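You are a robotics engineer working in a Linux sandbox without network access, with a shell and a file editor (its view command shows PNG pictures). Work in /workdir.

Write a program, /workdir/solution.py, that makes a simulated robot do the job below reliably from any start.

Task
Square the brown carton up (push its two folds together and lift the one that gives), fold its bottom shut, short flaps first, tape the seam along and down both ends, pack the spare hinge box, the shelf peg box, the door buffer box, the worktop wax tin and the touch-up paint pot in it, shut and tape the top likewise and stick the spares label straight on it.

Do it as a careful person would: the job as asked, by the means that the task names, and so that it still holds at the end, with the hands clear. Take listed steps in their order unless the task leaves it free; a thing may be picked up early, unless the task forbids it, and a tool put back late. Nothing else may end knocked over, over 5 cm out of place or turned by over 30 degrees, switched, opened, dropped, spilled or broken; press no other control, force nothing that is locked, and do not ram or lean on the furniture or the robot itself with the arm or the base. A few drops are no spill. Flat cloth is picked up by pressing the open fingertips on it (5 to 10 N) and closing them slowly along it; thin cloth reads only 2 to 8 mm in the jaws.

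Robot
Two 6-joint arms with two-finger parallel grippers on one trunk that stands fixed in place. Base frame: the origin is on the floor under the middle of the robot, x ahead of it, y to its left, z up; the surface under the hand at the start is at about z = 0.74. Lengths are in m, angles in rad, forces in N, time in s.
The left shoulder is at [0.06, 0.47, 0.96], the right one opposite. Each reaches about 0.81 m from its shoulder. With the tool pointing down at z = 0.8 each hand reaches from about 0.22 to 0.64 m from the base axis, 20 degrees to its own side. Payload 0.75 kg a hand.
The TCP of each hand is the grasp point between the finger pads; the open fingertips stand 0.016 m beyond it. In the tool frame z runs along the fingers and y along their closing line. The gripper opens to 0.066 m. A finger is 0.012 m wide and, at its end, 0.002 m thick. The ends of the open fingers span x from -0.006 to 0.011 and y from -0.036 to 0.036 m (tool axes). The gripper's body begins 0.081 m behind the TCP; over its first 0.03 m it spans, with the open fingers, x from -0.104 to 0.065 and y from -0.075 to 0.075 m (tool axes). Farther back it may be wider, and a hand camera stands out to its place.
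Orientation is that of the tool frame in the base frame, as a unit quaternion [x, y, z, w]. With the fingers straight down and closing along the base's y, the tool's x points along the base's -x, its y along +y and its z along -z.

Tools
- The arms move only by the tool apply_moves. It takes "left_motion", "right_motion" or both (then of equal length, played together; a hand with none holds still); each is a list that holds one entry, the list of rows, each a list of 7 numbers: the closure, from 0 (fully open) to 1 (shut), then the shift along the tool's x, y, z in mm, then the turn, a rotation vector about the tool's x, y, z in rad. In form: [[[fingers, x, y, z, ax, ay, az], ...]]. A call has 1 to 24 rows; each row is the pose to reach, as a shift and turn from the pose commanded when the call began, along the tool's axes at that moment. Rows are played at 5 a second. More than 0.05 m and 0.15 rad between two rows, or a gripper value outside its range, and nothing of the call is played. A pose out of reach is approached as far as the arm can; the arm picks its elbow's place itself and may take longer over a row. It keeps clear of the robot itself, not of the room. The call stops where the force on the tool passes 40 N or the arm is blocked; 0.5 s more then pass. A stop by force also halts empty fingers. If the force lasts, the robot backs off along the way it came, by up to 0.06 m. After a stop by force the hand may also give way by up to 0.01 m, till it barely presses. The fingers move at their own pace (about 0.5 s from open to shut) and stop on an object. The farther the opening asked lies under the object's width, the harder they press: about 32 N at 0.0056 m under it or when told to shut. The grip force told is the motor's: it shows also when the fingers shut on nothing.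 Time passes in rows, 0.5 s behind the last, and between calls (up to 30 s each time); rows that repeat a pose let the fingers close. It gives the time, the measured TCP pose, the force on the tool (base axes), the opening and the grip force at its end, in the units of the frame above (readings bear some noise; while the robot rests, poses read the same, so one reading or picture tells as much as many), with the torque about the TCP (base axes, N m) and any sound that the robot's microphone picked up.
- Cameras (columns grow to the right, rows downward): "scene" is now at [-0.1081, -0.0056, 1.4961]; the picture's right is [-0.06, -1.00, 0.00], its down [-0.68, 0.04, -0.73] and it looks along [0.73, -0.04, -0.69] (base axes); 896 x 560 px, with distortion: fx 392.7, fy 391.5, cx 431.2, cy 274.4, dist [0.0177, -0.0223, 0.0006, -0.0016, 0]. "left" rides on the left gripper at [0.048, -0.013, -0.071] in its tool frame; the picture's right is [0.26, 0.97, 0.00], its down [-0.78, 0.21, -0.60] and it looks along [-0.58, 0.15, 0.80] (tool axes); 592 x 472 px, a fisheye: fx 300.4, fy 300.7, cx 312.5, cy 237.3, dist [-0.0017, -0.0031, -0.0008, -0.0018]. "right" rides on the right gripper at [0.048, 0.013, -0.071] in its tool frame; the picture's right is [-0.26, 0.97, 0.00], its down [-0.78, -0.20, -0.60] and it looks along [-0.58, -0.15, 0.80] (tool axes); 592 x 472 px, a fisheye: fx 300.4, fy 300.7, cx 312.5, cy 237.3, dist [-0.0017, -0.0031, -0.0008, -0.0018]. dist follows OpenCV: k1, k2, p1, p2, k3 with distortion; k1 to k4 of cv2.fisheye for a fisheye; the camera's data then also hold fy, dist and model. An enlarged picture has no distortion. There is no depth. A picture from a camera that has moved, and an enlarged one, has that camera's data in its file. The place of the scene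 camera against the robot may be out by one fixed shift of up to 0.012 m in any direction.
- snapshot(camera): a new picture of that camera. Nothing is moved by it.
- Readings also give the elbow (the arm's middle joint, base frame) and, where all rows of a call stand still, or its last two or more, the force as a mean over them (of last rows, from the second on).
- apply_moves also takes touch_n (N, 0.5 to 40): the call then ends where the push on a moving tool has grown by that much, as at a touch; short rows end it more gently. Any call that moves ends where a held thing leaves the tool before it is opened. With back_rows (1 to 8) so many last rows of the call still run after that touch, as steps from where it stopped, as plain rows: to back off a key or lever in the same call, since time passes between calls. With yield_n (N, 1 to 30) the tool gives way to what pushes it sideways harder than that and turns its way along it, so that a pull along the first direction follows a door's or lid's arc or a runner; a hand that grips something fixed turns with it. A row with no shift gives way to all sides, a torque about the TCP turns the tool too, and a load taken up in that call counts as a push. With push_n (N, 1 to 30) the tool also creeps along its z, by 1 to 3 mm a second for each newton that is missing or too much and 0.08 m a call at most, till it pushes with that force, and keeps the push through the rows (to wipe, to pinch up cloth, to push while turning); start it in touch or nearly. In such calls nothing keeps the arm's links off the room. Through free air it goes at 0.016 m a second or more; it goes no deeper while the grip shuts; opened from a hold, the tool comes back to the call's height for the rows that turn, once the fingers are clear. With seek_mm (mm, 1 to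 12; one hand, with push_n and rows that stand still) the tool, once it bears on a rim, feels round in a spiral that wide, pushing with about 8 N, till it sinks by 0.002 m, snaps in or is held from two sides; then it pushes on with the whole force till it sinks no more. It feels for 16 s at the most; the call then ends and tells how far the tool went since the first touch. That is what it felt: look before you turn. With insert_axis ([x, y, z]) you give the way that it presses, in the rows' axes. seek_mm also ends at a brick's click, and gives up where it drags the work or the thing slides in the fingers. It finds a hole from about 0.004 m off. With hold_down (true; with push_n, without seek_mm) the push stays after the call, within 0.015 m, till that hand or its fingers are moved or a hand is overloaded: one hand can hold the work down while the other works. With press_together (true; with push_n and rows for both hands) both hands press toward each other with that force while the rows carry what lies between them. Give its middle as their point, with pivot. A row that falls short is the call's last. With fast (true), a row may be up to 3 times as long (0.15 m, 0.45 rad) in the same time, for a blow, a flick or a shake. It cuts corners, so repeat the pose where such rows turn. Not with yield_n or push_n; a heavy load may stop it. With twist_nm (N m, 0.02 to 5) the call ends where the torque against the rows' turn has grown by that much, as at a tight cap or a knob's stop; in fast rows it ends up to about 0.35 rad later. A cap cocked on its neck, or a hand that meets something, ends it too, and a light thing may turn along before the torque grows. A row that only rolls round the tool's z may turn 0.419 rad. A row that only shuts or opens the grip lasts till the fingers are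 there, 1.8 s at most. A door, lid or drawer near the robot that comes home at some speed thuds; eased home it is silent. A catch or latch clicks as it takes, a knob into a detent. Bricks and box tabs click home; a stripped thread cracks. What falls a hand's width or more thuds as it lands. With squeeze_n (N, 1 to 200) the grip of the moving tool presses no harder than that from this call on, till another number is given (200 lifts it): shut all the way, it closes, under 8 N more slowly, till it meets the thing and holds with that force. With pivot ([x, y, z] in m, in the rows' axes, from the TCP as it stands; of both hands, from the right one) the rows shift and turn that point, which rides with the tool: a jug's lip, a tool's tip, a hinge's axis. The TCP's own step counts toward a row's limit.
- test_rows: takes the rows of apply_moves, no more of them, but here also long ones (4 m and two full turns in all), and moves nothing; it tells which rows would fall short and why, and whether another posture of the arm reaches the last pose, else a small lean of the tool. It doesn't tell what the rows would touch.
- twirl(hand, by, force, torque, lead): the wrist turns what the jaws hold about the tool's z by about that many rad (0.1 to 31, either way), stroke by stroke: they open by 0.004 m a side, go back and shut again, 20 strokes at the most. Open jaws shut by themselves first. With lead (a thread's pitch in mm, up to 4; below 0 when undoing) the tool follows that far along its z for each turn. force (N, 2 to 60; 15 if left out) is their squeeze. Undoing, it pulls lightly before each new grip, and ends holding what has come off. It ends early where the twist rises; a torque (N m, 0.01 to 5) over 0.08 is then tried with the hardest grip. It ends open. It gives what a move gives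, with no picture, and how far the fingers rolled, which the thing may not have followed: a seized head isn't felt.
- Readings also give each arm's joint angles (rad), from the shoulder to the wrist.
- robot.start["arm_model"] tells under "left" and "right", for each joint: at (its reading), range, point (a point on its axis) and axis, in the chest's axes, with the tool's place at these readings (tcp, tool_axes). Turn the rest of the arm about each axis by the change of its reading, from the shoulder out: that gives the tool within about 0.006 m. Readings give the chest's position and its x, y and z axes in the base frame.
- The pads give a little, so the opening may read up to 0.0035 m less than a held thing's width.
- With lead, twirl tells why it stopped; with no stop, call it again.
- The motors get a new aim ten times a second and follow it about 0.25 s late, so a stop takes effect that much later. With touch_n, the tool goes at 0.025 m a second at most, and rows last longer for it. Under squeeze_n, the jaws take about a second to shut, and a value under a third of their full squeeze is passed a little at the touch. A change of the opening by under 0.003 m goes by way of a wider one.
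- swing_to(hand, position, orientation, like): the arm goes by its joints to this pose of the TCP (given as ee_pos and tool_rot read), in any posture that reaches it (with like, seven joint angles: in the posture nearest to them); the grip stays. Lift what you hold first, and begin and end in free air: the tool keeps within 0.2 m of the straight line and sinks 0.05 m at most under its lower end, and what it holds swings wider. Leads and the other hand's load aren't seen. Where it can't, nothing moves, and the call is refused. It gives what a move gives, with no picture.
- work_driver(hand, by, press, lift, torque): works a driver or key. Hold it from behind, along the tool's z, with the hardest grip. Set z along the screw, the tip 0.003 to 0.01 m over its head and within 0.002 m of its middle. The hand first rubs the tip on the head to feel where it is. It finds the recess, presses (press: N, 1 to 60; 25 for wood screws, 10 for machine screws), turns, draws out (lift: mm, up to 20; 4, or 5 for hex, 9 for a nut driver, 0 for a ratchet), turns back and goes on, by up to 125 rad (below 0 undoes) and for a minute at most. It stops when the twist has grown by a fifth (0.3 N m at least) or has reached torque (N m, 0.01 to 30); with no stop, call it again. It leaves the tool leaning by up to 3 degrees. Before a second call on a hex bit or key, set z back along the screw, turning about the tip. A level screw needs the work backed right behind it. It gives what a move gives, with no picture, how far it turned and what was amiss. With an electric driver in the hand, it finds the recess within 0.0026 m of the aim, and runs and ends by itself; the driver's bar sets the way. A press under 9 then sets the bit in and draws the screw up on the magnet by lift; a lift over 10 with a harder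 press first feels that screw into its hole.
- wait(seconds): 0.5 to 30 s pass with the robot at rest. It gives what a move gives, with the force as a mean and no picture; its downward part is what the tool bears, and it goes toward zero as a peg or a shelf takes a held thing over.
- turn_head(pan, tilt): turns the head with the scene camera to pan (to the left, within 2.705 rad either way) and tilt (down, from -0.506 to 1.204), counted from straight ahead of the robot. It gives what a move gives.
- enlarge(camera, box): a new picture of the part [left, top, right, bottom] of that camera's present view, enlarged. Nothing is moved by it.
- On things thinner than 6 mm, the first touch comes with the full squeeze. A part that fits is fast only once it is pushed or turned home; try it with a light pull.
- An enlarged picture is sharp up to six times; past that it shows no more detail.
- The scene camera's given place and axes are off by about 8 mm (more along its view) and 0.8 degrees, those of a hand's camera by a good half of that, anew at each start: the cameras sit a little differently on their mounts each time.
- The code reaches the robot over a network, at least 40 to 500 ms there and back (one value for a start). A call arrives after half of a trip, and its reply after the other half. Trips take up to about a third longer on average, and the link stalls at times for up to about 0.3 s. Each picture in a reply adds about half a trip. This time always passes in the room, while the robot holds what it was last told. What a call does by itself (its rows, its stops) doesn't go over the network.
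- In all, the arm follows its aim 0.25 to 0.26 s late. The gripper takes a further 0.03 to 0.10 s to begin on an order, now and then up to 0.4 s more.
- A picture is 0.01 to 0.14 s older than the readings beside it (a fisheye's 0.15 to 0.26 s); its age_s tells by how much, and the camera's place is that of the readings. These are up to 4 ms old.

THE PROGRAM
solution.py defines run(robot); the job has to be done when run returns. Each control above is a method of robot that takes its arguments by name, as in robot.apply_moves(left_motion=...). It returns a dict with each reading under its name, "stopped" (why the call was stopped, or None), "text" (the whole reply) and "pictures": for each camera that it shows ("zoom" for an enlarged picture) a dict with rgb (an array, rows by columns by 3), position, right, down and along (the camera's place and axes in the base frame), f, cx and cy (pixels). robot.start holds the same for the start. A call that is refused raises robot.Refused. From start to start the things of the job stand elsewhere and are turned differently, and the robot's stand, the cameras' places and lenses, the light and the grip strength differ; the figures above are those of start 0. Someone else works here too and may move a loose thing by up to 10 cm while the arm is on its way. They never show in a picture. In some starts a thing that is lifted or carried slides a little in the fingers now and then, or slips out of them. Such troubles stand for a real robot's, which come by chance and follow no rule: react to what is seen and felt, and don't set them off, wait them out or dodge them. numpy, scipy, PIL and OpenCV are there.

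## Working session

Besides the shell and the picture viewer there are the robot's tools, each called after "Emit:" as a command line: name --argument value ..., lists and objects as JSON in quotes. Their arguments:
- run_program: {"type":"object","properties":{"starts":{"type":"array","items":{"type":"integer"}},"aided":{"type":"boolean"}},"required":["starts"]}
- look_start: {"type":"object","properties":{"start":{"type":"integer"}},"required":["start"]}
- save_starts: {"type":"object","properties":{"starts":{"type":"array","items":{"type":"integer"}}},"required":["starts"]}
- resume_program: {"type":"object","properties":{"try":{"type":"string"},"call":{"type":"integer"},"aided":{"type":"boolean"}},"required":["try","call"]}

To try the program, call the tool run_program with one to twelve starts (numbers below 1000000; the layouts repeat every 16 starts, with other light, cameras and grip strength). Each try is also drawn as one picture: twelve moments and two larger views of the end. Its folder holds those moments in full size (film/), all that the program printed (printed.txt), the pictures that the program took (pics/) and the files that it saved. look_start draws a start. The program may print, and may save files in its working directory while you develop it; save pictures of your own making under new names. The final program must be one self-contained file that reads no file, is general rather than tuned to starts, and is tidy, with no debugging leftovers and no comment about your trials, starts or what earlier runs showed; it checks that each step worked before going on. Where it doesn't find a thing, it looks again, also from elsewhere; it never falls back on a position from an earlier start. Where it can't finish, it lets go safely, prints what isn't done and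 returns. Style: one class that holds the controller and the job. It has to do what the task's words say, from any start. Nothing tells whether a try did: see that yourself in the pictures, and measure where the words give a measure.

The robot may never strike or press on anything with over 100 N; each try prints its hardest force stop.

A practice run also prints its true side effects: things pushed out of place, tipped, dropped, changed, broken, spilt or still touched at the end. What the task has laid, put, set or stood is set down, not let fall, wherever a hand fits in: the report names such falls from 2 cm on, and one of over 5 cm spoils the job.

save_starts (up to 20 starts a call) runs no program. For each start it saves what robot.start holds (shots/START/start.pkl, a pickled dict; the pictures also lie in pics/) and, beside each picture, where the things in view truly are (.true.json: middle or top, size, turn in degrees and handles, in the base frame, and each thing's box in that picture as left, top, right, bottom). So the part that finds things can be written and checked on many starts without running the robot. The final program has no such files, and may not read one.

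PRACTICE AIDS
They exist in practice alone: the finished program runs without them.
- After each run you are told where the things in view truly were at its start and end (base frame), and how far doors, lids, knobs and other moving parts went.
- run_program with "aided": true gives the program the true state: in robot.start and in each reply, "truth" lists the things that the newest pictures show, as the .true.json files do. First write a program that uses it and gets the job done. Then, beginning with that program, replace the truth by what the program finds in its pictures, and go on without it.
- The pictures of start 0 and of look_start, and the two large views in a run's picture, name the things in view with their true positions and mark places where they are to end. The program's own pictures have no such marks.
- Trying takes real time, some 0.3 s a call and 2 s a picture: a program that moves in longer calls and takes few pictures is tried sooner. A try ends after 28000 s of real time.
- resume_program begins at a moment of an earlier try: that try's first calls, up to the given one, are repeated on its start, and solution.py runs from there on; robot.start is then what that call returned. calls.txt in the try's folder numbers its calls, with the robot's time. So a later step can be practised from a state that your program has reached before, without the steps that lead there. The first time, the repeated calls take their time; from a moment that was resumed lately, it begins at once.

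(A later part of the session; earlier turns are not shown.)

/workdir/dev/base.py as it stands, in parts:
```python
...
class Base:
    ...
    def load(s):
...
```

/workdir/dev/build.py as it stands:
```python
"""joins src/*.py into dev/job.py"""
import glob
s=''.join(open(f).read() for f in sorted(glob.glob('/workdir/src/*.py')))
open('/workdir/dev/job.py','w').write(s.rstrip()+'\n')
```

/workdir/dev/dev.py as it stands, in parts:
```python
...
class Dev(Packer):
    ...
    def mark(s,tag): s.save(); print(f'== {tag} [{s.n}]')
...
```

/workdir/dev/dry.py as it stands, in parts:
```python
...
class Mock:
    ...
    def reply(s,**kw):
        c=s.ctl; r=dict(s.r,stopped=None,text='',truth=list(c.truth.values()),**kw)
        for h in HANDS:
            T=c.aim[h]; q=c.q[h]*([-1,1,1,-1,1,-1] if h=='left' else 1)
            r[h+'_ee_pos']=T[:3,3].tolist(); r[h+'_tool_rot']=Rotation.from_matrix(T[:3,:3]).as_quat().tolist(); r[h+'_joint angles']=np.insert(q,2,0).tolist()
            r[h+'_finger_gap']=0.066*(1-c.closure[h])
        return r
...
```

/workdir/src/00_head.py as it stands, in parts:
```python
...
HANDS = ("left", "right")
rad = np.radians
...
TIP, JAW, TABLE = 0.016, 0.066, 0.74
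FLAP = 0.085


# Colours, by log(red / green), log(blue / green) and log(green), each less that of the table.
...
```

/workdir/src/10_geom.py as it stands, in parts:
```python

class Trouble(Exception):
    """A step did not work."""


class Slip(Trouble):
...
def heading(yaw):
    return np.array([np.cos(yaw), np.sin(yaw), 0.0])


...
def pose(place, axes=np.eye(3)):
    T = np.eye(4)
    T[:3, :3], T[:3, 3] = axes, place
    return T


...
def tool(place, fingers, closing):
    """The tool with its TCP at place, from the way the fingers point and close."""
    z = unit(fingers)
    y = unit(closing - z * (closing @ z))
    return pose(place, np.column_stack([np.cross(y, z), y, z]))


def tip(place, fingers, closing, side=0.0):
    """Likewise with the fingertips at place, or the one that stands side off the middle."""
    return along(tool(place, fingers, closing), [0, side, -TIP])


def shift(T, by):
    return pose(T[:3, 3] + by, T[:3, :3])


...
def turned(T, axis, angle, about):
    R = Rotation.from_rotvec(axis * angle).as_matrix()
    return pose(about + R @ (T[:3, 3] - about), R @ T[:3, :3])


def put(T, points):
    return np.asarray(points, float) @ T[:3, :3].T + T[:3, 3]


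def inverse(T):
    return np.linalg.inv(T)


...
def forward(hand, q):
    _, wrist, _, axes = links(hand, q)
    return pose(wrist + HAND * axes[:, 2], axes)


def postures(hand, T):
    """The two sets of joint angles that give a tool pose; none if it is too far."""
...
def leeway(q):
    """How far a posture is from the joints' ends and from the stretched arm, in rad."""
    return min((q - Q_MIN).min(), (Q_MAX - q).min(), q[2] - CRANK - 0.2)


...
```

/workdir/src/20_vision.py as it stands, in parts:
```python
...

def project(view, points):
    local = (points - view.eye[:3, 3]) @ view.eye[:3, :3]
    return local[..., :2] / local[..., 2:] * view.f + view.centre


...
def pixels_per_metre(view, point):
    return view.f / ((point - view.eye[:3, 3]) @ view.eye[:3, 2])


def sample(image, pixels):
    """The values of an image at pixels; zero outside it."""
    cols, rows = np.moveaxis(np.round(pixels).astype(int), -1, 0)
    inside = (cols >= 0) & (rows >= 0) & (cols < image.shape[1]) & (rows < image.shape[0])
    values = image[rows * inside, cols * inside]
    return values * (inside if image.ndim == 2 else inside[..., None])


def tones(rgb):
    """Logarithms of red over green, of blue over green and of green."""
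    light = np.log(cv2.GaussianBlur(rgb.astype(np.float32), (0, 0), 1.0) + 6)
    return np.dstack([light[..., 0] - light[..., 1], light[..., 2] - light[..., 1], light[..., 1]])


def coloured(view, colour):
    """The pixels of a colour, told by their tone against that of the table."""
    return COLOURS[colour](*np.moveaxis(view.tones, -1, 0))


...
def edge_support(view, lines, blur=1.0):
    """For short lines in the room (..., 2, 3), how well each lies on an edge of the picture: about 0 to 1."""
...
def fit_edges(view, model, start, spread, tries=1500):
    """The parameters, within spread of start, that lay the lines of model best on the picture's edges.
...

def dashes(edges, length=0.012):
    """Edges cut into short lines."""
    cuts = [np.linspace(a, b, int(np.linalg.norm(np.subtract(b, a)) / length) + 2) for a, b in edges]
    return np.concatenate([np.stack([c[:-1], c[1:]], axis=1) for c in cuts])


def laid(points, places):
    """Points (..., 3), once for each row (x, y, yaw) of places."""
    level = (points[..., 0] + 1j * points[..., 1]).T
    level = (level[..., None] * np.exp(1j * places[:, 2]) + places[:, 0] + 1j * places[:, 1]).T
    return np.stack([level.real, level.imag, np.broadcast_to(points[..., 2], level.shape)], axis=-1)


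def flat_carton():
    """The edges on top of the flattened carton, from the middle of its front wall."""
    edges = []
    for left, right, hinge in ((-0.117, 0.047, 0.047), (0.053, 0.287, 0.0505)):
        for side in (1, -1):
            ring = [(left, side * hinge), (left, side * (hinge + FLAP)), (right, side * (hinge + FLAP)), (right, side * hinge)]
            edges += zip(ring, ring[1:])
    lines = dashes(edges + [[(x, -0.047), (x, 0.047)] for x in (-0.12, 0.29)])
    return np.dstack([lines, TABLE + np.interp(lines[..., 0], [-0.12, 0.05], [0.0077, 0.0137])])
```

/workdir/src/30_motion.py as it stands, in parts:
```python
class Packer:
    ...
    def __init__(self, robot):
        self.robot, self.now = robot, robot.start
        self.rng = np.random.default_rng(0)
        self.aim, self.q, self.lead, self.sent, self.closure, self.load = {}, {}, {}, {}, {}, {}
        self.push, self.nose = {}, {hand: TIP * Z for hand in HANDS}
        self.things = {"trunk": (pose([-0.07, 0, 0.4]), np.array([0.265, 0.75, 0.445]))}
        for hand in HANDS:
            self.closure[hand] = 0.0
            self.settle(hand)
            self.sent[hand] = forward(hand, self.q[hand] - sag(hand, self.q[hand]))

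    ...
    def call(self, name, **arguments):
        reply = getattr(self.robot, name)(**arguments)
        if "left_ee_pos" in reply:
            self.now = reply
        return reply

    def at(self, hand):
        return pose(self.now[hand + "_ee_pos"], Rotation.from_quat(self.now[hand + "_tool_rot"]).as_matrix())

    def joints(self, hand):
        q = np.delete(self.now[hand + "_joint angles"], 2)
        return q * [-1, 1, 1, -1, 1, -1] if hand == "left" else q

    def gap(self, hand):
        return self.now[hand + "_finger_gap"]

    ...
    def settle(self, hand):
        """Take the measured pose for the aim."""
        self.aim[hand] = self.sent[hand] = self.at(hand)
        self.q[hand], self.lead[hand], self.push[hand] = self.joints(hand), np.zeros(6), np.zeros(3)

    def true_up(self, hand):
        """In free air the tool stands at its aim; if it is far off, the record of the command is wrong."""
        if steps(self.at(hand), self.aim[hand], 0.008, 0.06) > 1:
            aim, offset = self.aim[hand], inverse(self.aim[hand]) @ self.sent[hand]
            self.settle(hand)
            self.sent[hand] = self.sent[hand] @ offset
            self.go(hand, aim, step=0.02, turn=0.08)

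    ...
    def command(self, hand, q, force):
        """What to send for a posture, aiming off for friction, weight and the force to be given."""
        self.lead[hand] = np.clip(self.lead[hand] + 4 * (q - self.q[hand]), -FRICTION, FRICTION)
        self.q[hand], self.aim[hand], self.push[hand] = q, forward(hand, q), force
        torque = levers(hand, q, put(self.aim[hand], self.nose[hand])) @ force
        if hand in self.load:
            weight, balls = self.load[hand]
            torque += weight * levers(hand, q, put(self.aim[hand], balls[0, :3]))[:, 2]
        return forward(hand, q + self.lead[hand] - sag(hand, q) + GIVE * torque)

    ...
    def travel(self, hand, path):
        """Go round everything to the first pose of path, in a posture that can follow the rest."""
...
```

```bash
cd /workdir; python3 dev/mont.py 056 zoom 4 450; cp tmp/m.png tmp/a.png; cat dev/gun.py | cut -c1-200; python3 - <<'E'
import pickle,glob,json
log=pickle.load(open('/workdir/runs/068_start3/log.pkl','rb')); T={}
for e in log: T.update(e['truth'])
for k in ('blue tape gun','label feeder','spares label'): print(T.get(k))
print([k for k in T if 'carton' not in k])
p=log[2]['pic']; import cv2; cv2.imwrite('/workdir/tmp/b.png',p['rgb'][...,::-1]); print({k:v for k,v in p.items() if k!='rgb'})
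E
```

```text
/workdir/runs/056_start13 11 (1800, 846)
from ctl import *
def gunframe(c,yaw):
    u=np.array([np.cos(yaw),np.sin(yaw),0]); return pose(c,np.column_stack([u,np.cross(Z,u),Z]))
ROLLER=np.array([0.142,-0.051,0.0])
def gripframe(u=-0.06,el=D(70),w=0.0):
    return frame([u,-0.017,w],[np.cos(el),0,-np.sin(el)],y=[0,1,0])
def gunat(P,pitch,fwd):
    """gun frame with roller centre at P, nose pitched down"""
    u=np.cos(pitch)*fwd-np.sin(pitch)*Z; v=np.sin(pitch)*fwd+np.cos(pitch)*Z
    return along(pose(P,np.column_stack([u,v,np.cross(u,v)])),-ROLLER)
def gtruth(s):
    t=s.truth.get('blue tape gun'); print('   gun',None if t is None else {k:v for k,v in t.items() if k not in('name','box')})
H=gripframe(-0.078,D(27),-0.004); HI=np.linalg.inv(H); X=np.array([1.,0,0]); Y=np.array([0,1.,0])
def hor(a): return np.array([np.cos(a),np.sin(a),0])
def takegun(s,G):
    T=G@H; s.swing('right',shift(T,0.1*Z),like=min(ik('right',T),key=lambda q:abs(q[3])))
    s.go(right=[shift(T,0.04*Z)]); s.mv('right',T,step=0.01); s.go(gr=1.,hold=3)
    s.load={'right':(-4.5*Z,(HI@[0.02,0,-0.004,1])[:3])}; s.by('right',0.25*Z,step=0.02)
def roller(s): return (s.at('right')@HI@[*ROLLER,1])[:3]
{'name': 'blue tape gun', 'centre': [0.603, -0.592, 0.769], 'size': [0.307, 0.125, 0.058], 'yaw': 15.0, 'tilt': 0, 'foot_top_z': [0.74, 0.798], 'handles': [[0.517, -0.633, 0.769]]}
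{'name': 'label feeder', 'centre': [0.699, 0.206, 0.777], 'size': [0.12, 0.118, 0.075], 'yaw': -68.0, 'tilt': 0, 'foot_top_z': [0.74, 0.815]}
{'name': 'spares label', 'centre': [0.675, 0.196, 0.815], 'size': [0.076, 0.114, 0.0], 'yaw': -68.0, 'tilt': 0, 'foot_top_z': [0.814, 0.816]}
['spare hinge box', 'shelf peg box', 'door buffer box', 'worktop wax tin', 'touch-up paint pot', 'spares label', 'label feeder', 'blue tape gun']
{'position': array([-0.1215, -0.0264,  1.4825]), 'right': array([-0.2956, -0.9553,  0.    ]), 'down': array([-0.7481,  0.2314, -0.622 ]), 'along': array([ 0.5942, -0.1838, -0.7831]), 'f': 1868.9, 'cx': -114.6, 'cy': 506.7, 'age_s': 0.026}
```

View /workdir/tmp/a.png

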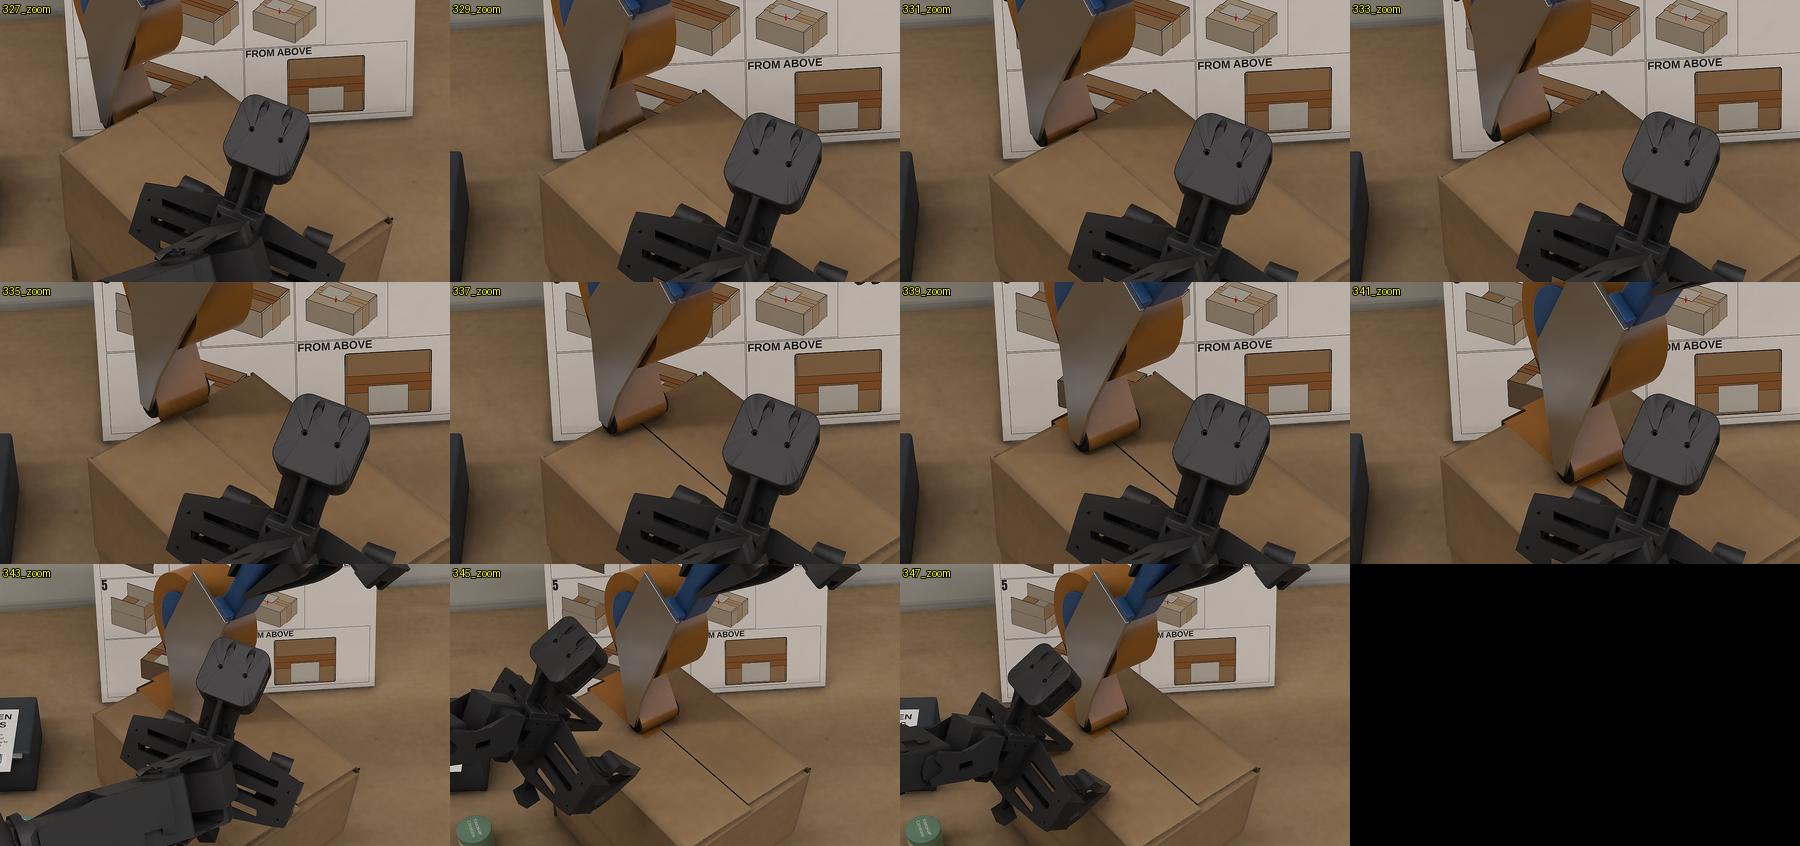

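View /workdir/tmp/b.png

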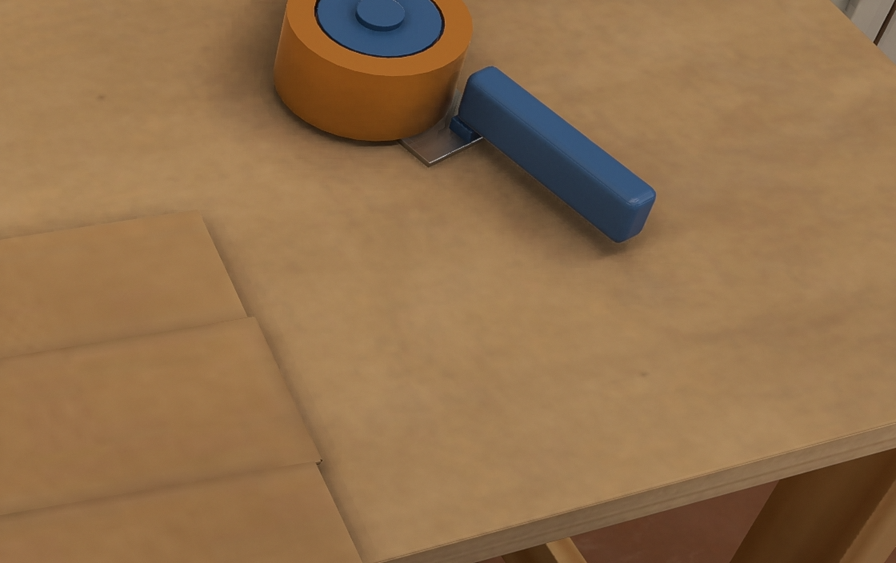

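```bash
cd /workdir; python3 - <<'E'
import re
p='src/20_vision.py'; s=open(p).read()
s=s[:s.index('def dashes(')]
s+='''def dashes(edges, length=0.012):
    """Edges cut into short lines."""
    cuts = [np.linspace(a, b, int(np.linalg.norm(np.subtract(b, a)) / length) + 2) for a, b in edges]
    return np.concatenate([np.stack([c[:-1], c[1:]], axis=1) for c in cuts])


def rims(faces):
    return dashes([edge for face in faces for edge in zip(face, np.roll(face, 1, axis=0))])


def unhidden(view, points, faces):
    """Which points the camera sees past some parallelograms."""
    eye = view.eye[:3, 3]
    frames = np.stack([faces[:, 1] - faces[:, 0], faces[:, 3] - faces[:, 0], faces[:, 0] - eye], axis=-1)
    u, v, depth = np.einsum("fij,pj->ifp", np.linalg.pinv(frames), points - eye)
    return ~((depth > 1.002) & (u > 0) & (u < depth) & (v > 0) & (v < depth)).any(axis=0)


def finger_marks(view, T, gap):
    """The fingertips that show as dark wedges near where they should: their places on the tool and in the picture."""
    dark = (np.clip((-view.tones[..., 2] - 0.35) / 0.4, 0, 1) * (np.abs(view.tones[..., 0] + 0.12) < 0.33))
    scale = pixels_per_metre(view, T[:3, 3])
    reach, slack, fingers = int(0.035 * scale), int(0.003 * scale), []
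    for side in (1, -1):
        shape = (FINGER + gap / 2 * Y) * [1, side, 1]
        corners = project(view, put(T, shape))
        end = corners[:4].mean(axis=0)
        r = int(min(0.02 * scale, 0.6 * np.linalg.norm(corners[4:].mean(axis=0) - end)))
        wedge, disc = np.zeros((2, 2 * r + 1, 2 * r + 1), np.uint8)
        cv2.fillConvexPoly(wedge, cv2.convexHull(((corners - end + r) * 16).astype(np.int32)), 1, shift=4)
        weight = (cv2.circle(disc, (r, r), r, 1, -1) * cv2.dilate(wedge, np.ones((21, 21)))).astype(np.float32)
        patch = cv2.getRectSubPix(dark.astype(np.float32), (2 * (r + reach) + 1,) * 2, end.tolist())
        misfit = 1 + cv2.matchTemplate(patch, weight * (1 - 2 * wedge.astype(np.float32)), cv2.TM_CCORR) / (weight * wedge).sum()
        fingers.append((shape[:4].mean(axis=0), end, misfit))
    both = sum(np.minimum(ndimage.minimum_filter(misfit, slack), 0.35) + 0.01 * misfit for _, _, misfit in fingers)
    near = np.zeros(both.shape, bool)
    near[np.unravel_index(both.argmin(), both.shape)] = True
    near = ndimage.maximum_filter(near, 2 * slack)
    return [(point, end + ndimage.minimum_position(misfit, near)[::-1] - reach)
            for point, end, misfit in fingers if misfit[near].min() < 0.2]


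# ---- the carton ----

def carton_faces(upper, lower):
    """The outer and inner faces of the walls, then of the upper and the lower flaps, each far, left, near, right.

    A corner is (a, b, height), and lies in the plan at the complex place a + b exp(i angle between the walls).
    """
    faces = []
    for end, bends in ((0, [0] * 4), (1, upper), (-1, lower)):
        for side, bend in enumerate(bends):
            long, way = side % 2, 1 if side < 2 else -1
            run, out = np.array([[1, 0, 0], [1j * way, 0, 0]] if long else [[0, 1, 0], [0, -1j * way, 0]])
            middle = way * (WIDTH * Y if long else LENGTH * X)
            run = run * ((LENGTH if long else WIDTH) - 0.003 * abs(end))
            if end:
                root = middle + end * HINGE[long] * Z
                rise = FLAP * (end * np.cos(bend) * Z - np.sin(bend) * out)
                out = np.cos(bend) * out + end * np.sin(bend) * Z
            else:
                root, rise = middle - HINGE[long] * Z, 2 * HINGE[long] * Z
            face = np.array([root - run, root + run, root + run + rise, root - run + rise])
            faces += [face + BOARD * out, face]
    return np.array(faces)


def carton_points(points, rows, height):
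    """Model points in the room for each row (x, y, yaw, angle); with no height of its middle, the carton lies."""
    x, y, yaw, angle = np.reshape(np.transpose(rows), (4, -1) + (1,) * (points.ndim - 1))
    plan, z = points[..., 0] + points[..., 1] * np.exp(1j * angle), points[..., 2].real
    if height is None:
        plan = plan + WIDTH * np.exp(1j * angle)
        plan, z, height = plan.real + 1j * z, plan.imag, TABLE + BOARD
    plan = plan * np.exp(1j * yaw)
    return np.stack(np.broadcast_arrays(plan.real + x, plan.imag + y, z + height), axis=-1)


def carton_lines(view, faces, row, height, only=slice(None)):
    """The edges of the faces, or only of some, that the camera can see."""
    lines, solid = rims(faces[only]), carton_points(faces, [row], height)[0]
    return lines[unhidden(view, carton_points(lines, [row], height)[0].mean(axis=1), solid)]


def fit_carton(view, faces, row, height, spread):
    """Where the carton is, within spread of row, and how well its edges that no arm hides fit there."""
    tries = int(np.clip(np.prod(1 + np.array(spread) / [0.008, 0.008, 0.06, 0.12]) * 2, 600, 20000))
    for stride, spread, tries in ((4, spread, tries), (1, np.minimum(spread, [0.005, 0.005, 0.04, 0.06]), 300)):
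        lines = carton_lines(view, faces, row, height)[::stride]
        row, _ = fit_edges(view, lambda rows: carton_points(lines, rows, height), row, spread, tries)
    return row, edge_fit(view, carton_points(lines, [row], height)[0])


def edge_fit(view, lines, least=30):
    """The mean support of the lines that no arm hides; few lines count for less."""
    free = sample(~view.hidden, project(view, lines.mean(axis=1)))
    return edge_support(view, lines[free]).sum() / max(free.sum(), least)

'''
open(p,'w').write(s)

p='src/00_head.py'; s=open(p).read()
s=s.replace("FLAP = 0.085\n\n",'''FINGER = np.array([(x, y, TIP) for x in (-0.002, 0.007) for y in (0, 0.002)]
                  + [(-0.015, 0, -0.03), (0.011, 0, -0.03), (-0.02, 0.022, -0.03), (0.015, 0.022, -0.03)])
PARKS = {"left": [0.3, 0.5, 1.08], "right": [0.26, -0.66, 1.1]}

# The carton: half its inner length and width, and the hinges of its short and long flaps from its middle.
LENGTH, WIDTH, HINGE, FLAP, BOARD = 0.12, 0.085, (0.047, 0.0505), 0.085, 0.0037
INVERTED, UPRIGHT = TABLE + HINGE[1] + FLAP, TABLE + HINGE[1] + BOARD
''')
s=s.replace('}\n\nclass Trouble','}\n\n\nclass Trouble')
open(p,'w').write(s)

p='src/30_motion.py'; s=open(p).read()
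s=s.replace('''        self.push, self.nose = {}, {hand: TIP * Z for hand in HANDS}
''','''        self.push, self.nose = {}, {hand: TIP * Z for hand in HANDS}
        self.offset, self.camera_error = {hand: np.zeros(6) for hand in HANDS}, np.zeros(6)
        self.scene = self.table_tones = self.carton = self.gun = self.label = self.edge = None
        self.goods, self.packed, self.heard = {}, [], ""
''')
s=s.replace('''            self.now = reply
        return reply

    def at(self, hand):
        return pose(self.now[hand + "_ee_pos"], Rotation.from_quat(self.now[hand + "_tool_rot"]).as_matrix())

    def joints(self, hand):
        q = np.delete(self.now[hand + "_joint angles"], 2)
        return q * [-1, 1, 1, -1, 1, -1] if hand == "left" else q
''','''            self.now = reply
        self.heard += " ".join(re.findall(r"heard:.*", reply["text"]))
        return reply

    def at(self, hand):
        return forward(hand, self.joints(hand))

    def joints(self, hand):
        q = np.delete(self.now[hand + "_joint angles"], 2)
        return self.offset[hand] + (q * [-1, 1, 1, -1, 1, -1] if hand == "left" else q)
''')
s=s.replace('''        self.aim[hand] = self.sent[hand] = self.at(hand)
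''','''        self.aim[hand] = self.at(hand)
        self.sent[hand] = pose(self.now[hand + "_ee_pos"], Rotation.from_quat(self.now[hand + "_tool_rot"]).as_matrix())
''')
s=s.replace('''            aim, offset = self.aim[hand], inverse(self.aim[hand]) @ self.sent[hand]
            self.settle(hand)
            self.sent[hand] = self.sent[hand] @ offset
''','''            aim, lead = self.aim[hand], inverse(forward(hand, self.q[hand] - self.offset[hand])) @ self.sent[hand]
            self.settle(hand)
            self.sent[hand] = self.sent[hand] @ lead
''')
s=s.replace("return forward(hand, q + self.lead[hand]","return forward(hand, q - self.offset[hand] + self.lead[hand]")
open(p,'w').write(s)

p='src/10_geom.py'; s=open(p).read()
s=s.replace('''def shift(T, by):''','''def dipped(level, dip):
    """A level direction, dipped by so many degrees."""
    return np.cos(rad(dip)) * level - np.sin(rad(dip)) * Z


def shift(T, by):''')
s=s.replace('''def put(T, points):''','''def nudge(change, about):
    """The motion by a shift and a turn about a point, six numbers in all."""
    R = Rotation.from_rotvec(change[3:]).as_matrix()
    return pose(about + change[:3] - R @ about, R)


def put(T, points):''')
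open(p,'w').write(s)
E
cat > src/40_eyes.py <<'E'

    # ---- looking ----

    def look(self, middle, half):
        """An enlarged view of what lies within half of a point."""
        correction = nudge(self.camera_error, WORK)
        whole = SimpleNamespace(**{**vars(self.scene), "eye": correction @ self.scene.eye})
        middle = np.asarray(middle, float)
        size = np.minimum(half * pixels_per_metre(whole, middle) * np.array([1, 0.8]), np.divide(whole.size, 2))
        centre = np.clip(project(whole, middle), size, whole.size - size)
        box = np.r_[centre - size, centre + size].round().astype(int).tolist()
        view = view_of(self.call("enlarge", camera="scene", box=box)["pictures"]["zoom"])
        view.eye, view.rgb, view.fields = correction @ view.eye, self.now["pictures"]["zoom"]["rgb"], {}
        view.tones = tones(view.rgb) - self.table_tones
        solid = cv2.morphologyEx(coloured(view, "dark").astype(np.uint8), cv2.MORPH_OPEN, np.ones((9, 9)))
        view.hidden = cv2.dilate(solid, np.ones((9, 9))) > 0
        return view

    def park(self, *hands):
        for hand in hands or HANDS:
            self.travel(hand, tool(PARKS[hand], -Z, Y))

    def face_table(self):
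        self.things["back"] = (pose([0.85, -0.3, 0.9]), np.array([0.27, 0.4, 0.2]))
        self.things["clutter"] = (pose([0.5, 0, TABLE]), np.array([0.5, 1, 0.08]))
        self.park()
        self.call("turn_head", pan=-0.22, tilt=0.9)
        picture = self.call("snapshot", camera="scene")["pictures"]["scene"]
        self.scene = view_of(picture)
        spots = np.mgrid[0.35:0.55:0.01, -0.5:0.3:0.01, TABLE:1].reshape(3, -1).T
        self.table_tones = np.median(sample(tones(picture["rgb"]), project(self.scene, spots)), axis=0)

    def calibrate(self):
        """Show the fingertips to the camera, and find the errors of its place and of each joint's reading."""
        sightings = []
        for hand in HANDS:
            shown = 0
            for x, y, dip, yaw, roll in SHOWS[hand]:
                T = tip([x, y, 0.88], dipped(heading(rad(yaw)), dip), heading(rad(yaw + 90)))
                self.travel(hand, turned(T, T[:3, 2], rad(roll), T[:3, 3]))
                view = self.look(T[:3, 3], 0.11)
                marks = finger_marks(view, self.at(hand), self.gap(hand))
                view = SimpleNamespace(eye=view.eye, f=view.f, centre=view.centre)
                sightings += [(HANDS.index(hand), self.joints(hand), view, *mark) for mark in marks]
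                shown += bool(marks)
            self.park(hand)
            if shown < 5:
                raise Trouble(f"the {hand} fingers do not show in the pictures")

        def misses(errors):
            back, out = inverse(nudge(errors[12:], WORK)), []
            for k, q, view, point, pixel in sightings:
                place = put(back @ forward(HANDS[k], q + errors[6 * k:6 * k + 6]), point)
                out += list((project(view, place) - pixel) / pixels_per_metre(view, place) / 0.0007)
            return np.r_[out, errors / doubt]

        doubt = np.r_[np.full(12, 0.03), np.full(3, 0.01), np.full(3, 0.012)]
        fit = least_squares(misses, np.zeros(18), x_scale=doubt, loss="soft_l1")
        if np.median(np.abs(fit.fun[:-18])) > 2.5:
            raise Trouble("the arms and the camera do not agree")
        self.camera_error = fit.x[12:]
        for hand, offset in zip(HANDS, fit.x.reshape(3, 6)):
            self.offset[hand], self.q[hand] = offset, self.q[hand] + offset
            self.aim[hand] = forward(hand, self.q[hand])
E
python3 - <<'E'
p='/workdir/src/20_vision.py'; s=open(p).read()
s=s.replace('''def project(view, points):''','''def view_of(picture):
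    eye = pose(picture["position"], np.transpose([picture["right"], picture["down"], picture["along"]]))
    return SimpleNamespace(eye=eye, f=picture["f"], centre=np.array([picture["cx"], picture["cy"]]),
                           size=np.array(picture["rgb"].shape[1::-1]))


def project(view, points):''')
open(p,'w').write(s)
p='/workdir/src/00_head.py'; s=open(p).read()
s=s.replace('''PARKS = {''','''WORK = np.array([0.41, -0.145, TABLE])
PARKS = {''').replace('''
# The carton: half''','''
# Poses in which the fingertips are shown to the camera: x, y, then dip, heading and roll in degrees.
SHOWS = {
    "left": [(0.32, 0.33, 90, 0, 0), (0.48, 0.3, 70, 0, 0), (0.4, 0.2, 90, 0, 80), (0.48, 0.12, 80, -20, 0),
             (0.33, 0.03, 80, -50, -40), (0.5, 0.1, 30, -10, 90), (0.42, -0.02, 55, -90, 0), (0.42, -0.12, 20, -80, 180),
             (0.42, -0.1, 20, -80, 0), (0.42, -0.15, 35, -45, 0), (0.33, -0.08, 55, -30, 0)],
    "right": [(0.32, -0.5, 90, 0, 0), (0.5, -0.55, 35, 10, 0), (0.45, -0.35, 90, 0, -80), (0.42, -0.38, 32, 90, 90),
              (0.42, -0.28, 20, 95, 180), (0.42, -0.28, 20, 95, 0), (0.46, -0.2, 50, 110, 0), (0.34, -0.25, 60, 45, 0),
              (0.48, -0.1, 70, 45, 0), (0.35, 0.0, 85, 20, 0), (0.42, -0.2, 90, 15, 0)],
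}

# The carton: half''')
open(p,'w').write(s)
E
cat > solution.py <<'E'
import sys; sys.path.insert(0,'/workdir/dev')
from dev import *
def run(robot):
    s=Dev(robot); s.face_table()
    ls=job.least_squares
    def spy(*a,**k):
        r=ls(*a,**k); e=np.abs(r.fun[:-18])*0.7; print('marks',len(e)//2,'med',np.median(e).round(2),'big',np.sort(e)[-5:].round(1),np.degrees(r.x[:12]).round(1),(r.x[12:]*1000).round(1)); return r
    job.least_squares=spy; s.calibrate(); job.least_squares=ls; s.mark('calibrated'); log=[]
    for P,h in (([0.42,-0.25,0.74],0.3),([0.42,0.12,0.74],0.3),([0.52,-0.58,0.76],0.22),([0.5,-0.1,0.74],0.75),([0.6,0.14,0.8],0.22)):
        v=s.look(P,h); del v.tones; log.append((v,s.truth))
    pickle.dump((log,s.table_tones),open('log.pkl','wb'))
E
sed -i 's/    def enlarge(s,camera,box): return s.reply(pictures={.zoom.:s.pics\[camera\]})/    def enlarge(s,camera,box): return s.reply(pictures={"zoom":s.pics[camera]})/' dev/dry.py
python3 - <<'E'
import sys; sys.path.insert(0,'/workdir/dev')
from dev import *
for h in HANDS:
    for x,y,dip,yaw,roll in SHOWS[h]:
        T=tip([x,y,0.88],dipped(heading(rad(yaw)),dip),heading(rad(yaw+90))); T=turned(T,T[:3,2],rad(roll),T[:3,3])
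        print(h,[(round(leeway(q),2),q.round(1).tolist()) for q in postures(h,T) if leeway(q)>0])
E
python3 dev/dry.py 13
```

```text
left [(np.float64(0.9), [-0.5, -0.0, 2.2, 0.0, 1.0, -0.5])]
left [(np.float64(0.98), [-0.5, 0.2, 1.9, 0.2, 0.7, -0.6]), (np.float64(0.14), [-0.5, 0.2, 1.9, -2.9, -0.7, 2.5])]
left [(np.float64(0.86), [-0.7, 0.4, 1.6, 0.0, 1.1, 0.7])]
left [(np.float64(0.61), [-0.7, 0.6, 1.2, 0.1, 1.1, -0.4])]
left [(np.float64(0.72), [-1.0, 0.5, 1.4, 0.0, 1.1, -0.9])]
left [(np.float64(0.7), [-0.9, 0.5, 1.8, 1.7, 0.6, -0.6]), (np.float64(0.47), [-0.9, 0.5, 1.8, -1.5, -0.6, 2.6])]
left [(np.float64(0.56), [-0.8, 0.7, 1.3, -0.6, 0.8, 1.1]), (np.float64(0.48), [-0.8, 0.7, 1.3, 2.6, -0.8, -2.1])]
left [(np.float64(0.41), [-0.9, 0.8, 1.4, -1.9, 0.5, -1.0]), (np.float64(0.41), [-0.9, 0.8, 1.4, 1.2, -0.5, 2.2])]
left [(np.float64(0.45), [-0.9, 0.8, 1.4, -2.0, 0.6, 2.2]), (np.float64(0.45), [-0.9, 0.8, 1.4, 1.2, -0.6, -0.9])]
left [(np.float64(0.36), [-1.1, 0.9, 1.1, 0.8, 0.4, -1.0]), (np.float64(0.36), [-1.1, 0.9, 1.1, -2.3, -0.4, 2.2])]
left [(np.float64(0.56), [-1.2, 0.7, 1.3, 0.5, 0.8, -1.0]), (np.float64(0.46), [-1.2, 0.7, 1.3, -2.6, -0.8, 2.1])]
right [(np.float64(0.78), [-0.1, -0.2, 2.3, 0.0, 1.0, -0.1])]
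right [(np.float64(0.62), [-0.4, 0.2, 2.3, 2.0, 0.5, -2.4]), (np.float64(0.77), [-0.4, 0.2, 2.3, -1.1, -0.5, 0.7])]
right [(np.float64(0.94), [0.3, 0.3, 1.8, -0.0, 1.1, -1.1])]
right [(np.float64(0.83), [-0.3, 0.4, 2.0, 1.0, 1.3, -0.8]), (np.float64(0.51), [-0.3, 0.4, 2.0, -2.1, -1.3, 2.3])]
right [(np.float64(0.72), [-0.0, 0.5, 2.0, 1.3, 1.4, 0.7]), (np.float64(0.47), [-0.0, 0.5, 2.0, -1.9, -1.4, -2.5])]
right [(np.float64(0.57), [-0.0, 0.5, 2.0, 1.3, 1.4, -2.5]), (np.float64(0.47), [-0.0, 0.5, 2.0, -1.9, -1.4, 0.7])]
right [(np.float64(0.69), [0.3, 0.5, 1.5, 0.8, 1.2, -1.9]), (np.float64(0.6), [0.3, 0.5, 1.5, -2.4, -1.2, 1.2])]
right [(np.float64(0.69), [0.6, -0.1, 2.4, 0.3, 0.3, -0.4]), (np.float64(0.17), [0.6, -0.1, 2.4, -2.9, -0.3, 2.8])]
right [(np.float64(0.69), [0.7, 0.5, 1.4, 0.0, 0.9, -0.1])]
right [(np.float64(0.51), [1.0, 0.7, 1.0, -0.1, 1.3, 0.7])]
right [(np.float64(0.82), [0.6, 0.4, 1.6, -0.0, 1.2, 0.4])]

Traceback (most recent call last):
  File "/workdir/dev/dry.py", line 37, in <module>
    with contextlib.redirect_stdout(o): runpy.run_path('/workdir/solution.py')['run'](m)
  File "/workdir/solution.py", line 8, in run
    job.least_squares=spy; s.calibrate(); job.least_squares=ls; s.mark('calibrated'); log=[]
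  File "/workdir/dev/job.py", line 740, in calibrate
    raise Trouble(f"the {hand} fingers do not show in the pictures")
job.Trouble: the left fingers do not show in the pictures
```

```bash
cd /workdir; python3 - <<'E'
p='src/40_eyes.py'; s=open(p).read()
s=s.replace('''        view = view_of(self.call("enlarge", camera="scene", box=box)["pictures"]["zoom"])
        view.eye, view.rgb, view.fields = correction @ view.eye, self.now["pictures"]["zoom"]["rgb"], {}
''','''        picture = self.call("enlarge", camera="scene", box=box)["pictures"]["zoom"]
        view = view_of(picture)
        view.eye, view.rgb, view.fields = correction @ view.eye, picture["rgb"], {}
''')
open(p,'w').write(s)
E
python3 dev/build.py
```

```text
(no output)
```

Emit:
run_program --starts '[0,3,12,13]' --aided true

```text
start 0: the program ran to its end; ended at 132 s after 59 calls; force stops 0; side effects: none; picture: runs/069_start0/film.png
truly, at the start (base frame, m): brown carton middle [0.421, -0.212, 0.742], turned -76.0 degrees; spare hinge box middle [0.295, 0.156, 0.757], turned -90.0 degrees; brown carton inside top [0.378, -0.223, 0.828], turned -76.0 degrees; shelf peg box middle [0.295, 0.047, 0.753], turned -54.0 degrees; door buffer box middle [0.447, 0.244, 0.755], turned 159.0 degrees; worktop wax tin middle [0.436, -0.006, 0.753], turned -93.0 degrees; touch-up paint pot middle [0.519, -0.026, 0.765], turned 159.0 degrees; spares label middle [0.45, 0.124, 0.815], turned -86.0 degrees; label feeder middle [0.476, 0.126, 0.777], turned -86.0 degrees; brown carton left bottom flap middle [0.325, -0.199, 0.749], turned to 0.0 degrees (shut 90.0, open 0.0); brown carton front bottom flap middle [0.33, -0.234, 0.742], turned to 0.0 degrees (shut 90.0,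 open 0.0); brown carton left wall middle [0.413, -0.178, 0.749], turned to 2.0 degrees (shut 90.0, open 0.0); brown carton back bottom flap middle [0.371, -0.399, 0.752], turned to 0.0 degrees (shut 90.0, open 0.0); brown carton back wall middle [0.462, -0.377, 0.752], turned to 178.0 degrees (shut 90.0, open 0.0); brown carton left top flap middle [0.5, -0.156, 0.749], turned to 0.0 degrees (shut 90.0, open 0.0); brown carton front top flap middle [0.512, -0.189, 0.742], turned to 0.0 degrees (shut 90.0, open 0.0)
truly, at the end (base frame, m): brown carton middle [0.421, -0.212, 0.742], turned -76.0 degrees; spare hinge box middle [0.295, 0.156, 0.757], turned -90.0 degrees; brown carton inside top [0.378, -0.223, 0.828], turned -76.0 degrees; shelf peg box middle [0.295, 0.047, 0.753], turned -54.0 degrees; door buffer box middle [0.447, 0.244, 0.755], turned 159.0 degrees; worktop wax tin middle [0.436, -0.006, 0.753], turned -93.0 degrees; touch-up paint pot middle [0.519, -0.026, 0.765], turned 159.0 degrees; spares label middle [0.45, 0.124, 0.815], turned -86.0 degrees; blue tape gun middle [0.482, -0.564, 0.769], turned 14.0 degrees; brown carton back bottom flap middle [0.371, -0.399, 0.752], turned to 0.0 degrees (shut 90.0, open 0.0)
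truly, parts that move: brown carton left bottom flap turns from 90 (shut) to 0 (open) degrees: 0 at the start, 0 to 0 on the way, 0 at the end; brown carton front bottom flap turns from 90 (shut) to 0 (open) degrees: 0 at the start, 0 to 0 on the way, 0 at the end; brown carton left wall turns from 90 (shut) to 0 (open) degrees: 2 at the start, 2 to 2 on the way, 2 at the end; brown carton back bottom flap turns from 90 (shut) to 0 (open) degrees: 0 at the start, 0 to 0 on the way, 0 at the end; brown carton back wall turns from 90 (shut) to 0 (open) degrees: 178 at the start, 178 to 178 on the way, 178 at the end; brown carton left top flap turns from 90 (shut) to 0 (open) degrees: 0 at the start, 0 to 0 on the way, 0 at the end; brown carton front top flap turns from 90 (shut) to 0 (open) degrees: 0 at the start, 0 to 0 on the way, 0 at the end; brown carton back top flap turns from 90 (shut) to 0 (open) degrees: 0 at the start, 0 to 0 on the way, 0 at the end
marks 31 med 0.57 big [ 4.3  8.6 20.2 33.  36.1] [ 0.   0.3  0.4 -1.6 -0.3  1.1 -0.1  0.5  0.4  0.  -0.6  0.3] [  9.2   0.4 -15.5 -11.6   2.5   3.9]
== calibrated [54]

start 3: the program ran to its end; ended at 112 s after 59 calls; force stops 0; side effects: none; picture: runs/069_start3/film.png
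truly, at the start (base frame, m): brown carton middle [0.446, -0.131, 0.742], turned -95.0 degrees; spare hinge box middle [0.383, 0.174, 0.757], turned -34.0 degrees; brown carton inside top [0.402, -0.126, 0.828], turned -95.0 degrees; shelf peg box middle [0.367, 0.077, 0.753], turned 166.0 degrees; door buffer box middle [0.536, 0.276, 0.755], turned 175.0 degrees; worktop wax tin middle [0.608, 0.039, 0.753], turned 162.0 degrees; touch-up paint pot middle [0.581, 0.171, 0.765], turned 164.0 degrees; spares label middle [0.675, 0.196, 0.815], turned -68.0 degrees; brown carton left bottom flap middle [0.36, -0.087, 0.749], turned to 0.0 degrees (shut 90.0, open 0.0); brown carton front bottom flap middle [0.353, -0.122, 0.742], turned to 0.0 degrees (shut 90.0, open 0.0); brown carton left wall middle [0.45, -0.096, 0.749], turned to 2.0 degrees (shut 90.0, open 0.0); brown carton back bottom flap middle [0.337, -0.291, 0.752], turned to 0.0 degrees (shut 90.0, open 0.0); brown carton back wall middle [0.431, -0.3, 0.752], turned to 178.0 degrees (shut 90.0, open 0.0); brown carton left top flap middle [0.539, -0.104, 0.749], turned to 0.0 degrees (shut 90.0, open 0.0); brown carton right bottom flap middle [0.338, -0.326, 0.745], turned to -0.0 degrees (shut 90.0, open 0.0); brown carton front top flap middle [0.54, -0.139, 0.742], turned to 0.0 degrees (shut 90.0, open 0.0)
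truly, at the end (base frame, m): brown carton middle [0.446, -0.131, 0.742], turned -95.0 degrees; spare hinge box middle [0.383, 0.174, 0.757], turned -34.0 degrees; brown carton inside top [0.402, -0.126, 0.828], turned -95.0 degrees; shelf peg box middle [0.367, 0.077, 0.753], turned 166.0 degrees; door buffer box middle [0.536, 0.276, 0.755], turned 175.0 degrees; worktop wax tin middle [0.608, 0.039, 0.753], turned 162.0 degrees; touch-up paint pot middle [0.581, 0.171, 0.765], turned 164.0 degrees; spares label middle [0.675, 0.196, 0.815], turned -68.0 degrees
truly, parts that move: brown carton left bottom flap turns from 90 (shut) to 0 (open) degrees: 0 at the start, 0 to 0 on the way, 0 at the end; brown carton front bottom flap turns from 90 (shut) to 0 (open) degrees: 0 at the start, 0 to 0 on the way, 0 at the end; brown carton left wall turns from 90 (shut) to 0 (open) degrees: 2 at the start, 2 to 2 on the way, 2 at the end; brown carton back bottom flap turns from 90 (shut) to 0 (open) degrees: 0 at the start, 0 to 0 on the way, 0 at the end; brown carton back wall turns from 90 (shut) to 0 (open) degrees: 178 at the start, 178 to 178 on the way, 178 at the end; brown carton left top flap turns from 90 (shut) to 0 (open) degrees: 0 at the start, 0 to 0 on the way, 0 at the end; brown carton right bottom flap turns from 90 (shut) to 0 (open) degrees: -0 at the start, -0 to -0 on the way, -0 at the end; brown carton front top flap turns from 90 (shut) to 0 (open) degrees: 0 at the start, 0 to 0 on the way, 0 at the end
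marks 32 med 0.48 big [ 6.1 13.5 14.4 14.6 14.8] [ 1.2  0.6  0.9 -3.1  1.2  0.3  0.7  0.6  0.5 -1.   0.2  0.4] [-27.1  -0.9 -14.   -2.   20.2  -1.1]
== calibrated [54]

start 12: the program ran to its end; ended at 101 s after 59 calls; force stops 0; side effects: none; picture: runs/069_start12/film.png
truly, at the start (base frame, m): brown carton middle [0.355, -0.215, 0.742], turned -90.0 degrees; spare hinge box middle [0.526, -0.024, 0.757], turned 3.0 degrees; brown carton inside top [0.31, -0.215, 0.828], turned -90.0 degrees; shelf peg box middle [0.294, 0.18, 0.753], turned 22.0 degrees; door buffer box middle [0.355, -0.057, 0.755], turned -151.0 degrees; worktop wax tin middle [0.404, 0.143, 0.753], turned -2.0 degrees; touch-up paint pot middle [0.441, -0.049, 0.765], turned -13.0 degrees; spares label middle [0.48, 0.08, 0.815], turned -90.0 degrees; label feeder middle [0.506, 0.08, 0.777], turned -90.0 degrees; brown carton back top flap middle [0.449, -0.385, 0.752], turned to 0.0 degrees (shut 90.0, open 0.0); brown carton back wall middle [0.355, -0.385, 0.752], turned to 178.0 degrees (shut 90.0, open 0.0); brown carton front top flap middle [0.449, -0.215, 0.742], turned to 0.0 degrees (shut 90.0, open 0.0); brown carton back bottom flap middle [0.261, -0.385, 0.752], turned to 0.0 degrees (shut 90.0, open 0.0); brown carton left top flap middle [0.445, -0.18, 0.749], turned to 0.0 degrees (shut 90.0, open 0.0); brown carton left wall middle [0.355, -0.18, 0.749], turned to 2.0 degrees (shut 90.0, open 0.0); brown carton left bottom flap middle [0.265, -0.18, 0.749], turned to 0.0 degrees (shut 90.0, open 0.0)
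truly, at the end (base frame, m): brown carton middle [0.355, -0.215, 0.742], turned -90.0 degrees; spare hinge box middle [0.526, -0.024, 0.757], turned 3.0 degrees; brown carton inside top [0.31, -0.215, 0.828], turned -90.0 degrees; shelf peg box middle [0.294, 0.18, 0.753], turned 22.0 degrees; door buffer box middle [0.355, -0.057, 0.755], turned -151.0 degrees; worktop wax tin middle [0.404, 0.143, 0.753], turned -2.0 degrees; touch-up paint pot middle [0.441, -0.049, 0.765], turned -13.0 degrees; spares label middle [0.48, 0.08, 0.815], turned -90.0 degrees; blue tape gun middle [0.374, -0.656, 0.769], turned 10.0 degrees; brown carton right bottom flap middle [0.265, -0.42, 0.745], turned to -0.0 degrees (shut 90.0, open 0.0); brown carton right wall middle [0.355, -0.42, 0.745], turned to 2.0 degrees (shut 90.0, open 0.0); brown carton back bottom flap middle [0.261, -0.385, 0.752], turned to 0.0 degrees (shut 90.0, open 0.0); brown carton back wall middle [0.355, -0.385, 0.752], turned to 178.0 degrees (shut 90.0, open 0.0)
truly, parts that move: brown carton back top flap turns from 90 (shut) to 0 (open) degrees: 0 at the start, 0 to 0 on the way, 0 at the end; brown carton back wall turns from 90 (shut) to 0 (open) degrees: 178 at the start, 178 to 178 on the way, 178 at the end; brown carton front top flap turns from 90 (shut) to 0 (open) degrees: 0 at the start, 0 to 0 on the way, 0 at the end; brown carton back bottom flap turns from 90 (shut) to 0 (open) degrees: 0 at the start, 0 to 0 on the way, 0 at the end; brown carton left top flap turns from 90 (shut) to 0 (open) degrees: 0 at the start, 0 to 0 on the way, 0 at the end; brown carton left wall turns from 90 (shut) to 0 (open) degrees: 2 at the start, 2 to 2 on the way, 2 at the end; brown carton left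 bottom flap turns from 90 (shut) to 0 (open) degrees: 0 at the start, 0 to 0 on the way, 0 at the end; brown carton front bottom flap turns from 90 (shut) to 0 (open) degrees: 0 at the start, 0 to 0 on the way, 0 at the end
marks 24 med 0.37 big [ 6.6  8.2  9.6  9.9 32.2] [-2.7  0.2 -0.1  4.6 -2.2  2.2 -1.8 -0.1  0.4  2.2  2.1  3.9] [ -9.4  -7.5   3.4 -21.2 -11.2 -10.1]
== calibrated [54]

start 13: the program ran to its end; ended at 108 s after 59 calls; force stops 0; side effects: none; picture: runs/069_start13/film.png
truly, at the start (base frame, m): brown carton middle [0.487, -0.142, 0.742], turned -112.0 degrees; spare hinge box middle [0.392, 0.192, 0.757], turned 100.0 degrees; brown carton inside top [0.445, -0.126, 0.828], turned -112.0 degrees; shelf peg box middle [0.338, 0.027, 0.753], turned -52.0 degrees; door buffer box middle [0.494, 0.179, 0.755], turned -62.0 degrees; worktop wax tin middle [0.37, 0.286, 0.753], turned -118.0 degrees; touch-up paint pot middle [0.48, 0.069, 0.765], turned -167.0 degrees; spares label middle [0.609, 0.121, 0.815], turned -94.0 degrees; brown carton left bottom flap middle [0.416, -0.076, 0.749], turned to 0.0 degrees (shut 90.0, open 0.0); brown carton front bottom flap middle [0.399, -0.107, 0.742], turned to 0.0 degrees (shut 90.0, open 0.0); brown carton back bottom flap middle [0.337, -0.265, 0.752], turned to 0.0 degrees (shut 90.0, open 0.0); brown carton left wall middle [0.499, -0.109, 0.749], turned to 2.0 degrees (shut 90.0, open 0.0); label feeder middle [0.635, 0.119, 0.777], turned -94.0 degrees; brown carton back wall middle [0.424, -0.3, 0.752], turned to 178.0 degrees (shut 90.0, open 0.0); brown carton left top flap middle [0.583, -0.143, 0.749], turned to 0.0 degrees (shut 90.0, open 0.0); brown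 carton front top flap middle [0.574, -0.177, 0.742], turned to 0.0 degrees (shut 90.0, open 0.0)
truly, at the end (base frame, m): brown carton middle [0.487, -0.142, 0.742], turned -112.0 degrees; spare hinge box middle [0.392, 0.192, 0.757], turned 100.0 degrees; brown carton inside top [0.445, -0.126, 0.828], turned -112.0 degrees; shelf peg box middle [0.338, 0.027, 0.753], turned -52.0 degrees; door buffer box middle [0.494, 0.179, 0.755], turned -62.0 degrees; worktop wax tin middle [0.37, 0.286, 0.753], turned -118.0 degrees; touch-up paint pot middle [0.48, 0.069, 0.765], turned -167.0 degrees; spares label middle [0.609, 0.121, 0.815], turned -94.0 degrees
truly, parts that move: brown carton left bottom flap turns from 90 (shut) to 0 (open) degrees: 0 at the start, 0 to 0 on the way, 0 at the end; brown carton front bottom flap turns from 90 (shut) to 0 (open) degrees: 0 at the start, 0 to 0 on the way, 0 at the end; brown carton back bottom flap turns from 90 (shut) to 0 (open) degrees: 0 at the start, 0 to 0 on the way, 0 at the end; brown carton left wall turns from 90 (shut) to 0 (open) degrees: 2 at the start, 2 to 2 on the way, 2 at the end; brown carton back wall turns from 90 (shut) to 0 (open) degrees: 178 at the start, 178 to 178 on the way, 178 at the end; brown carton left top flap turns from 90 (shut) to 0 (open) degrees: 0 at the start, 0 to 0 on the way, 0 at the end; brown carton front top flap turns from 90 (shut) to 0 (open) degrees: 0 at the start, 0 to 0 on the way, 0 at the end; brown carton back top flap turns from 90 (shut) to 0 (open) degrees: 0 at the start, 0 to 0 on the way, 0 at the end
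marks 29 med 0.45 big [ 4.3  4.8  5.6  9.2 11.6] [-1.8  0.  -0.4  4.2  0.1  2.4  0.1 -0.4  0.4 -1.1  0.8  1.8] [ 15.7  -9.9  -8.8  -4.  -11.1  -2.2]
== calibrated [54]
```

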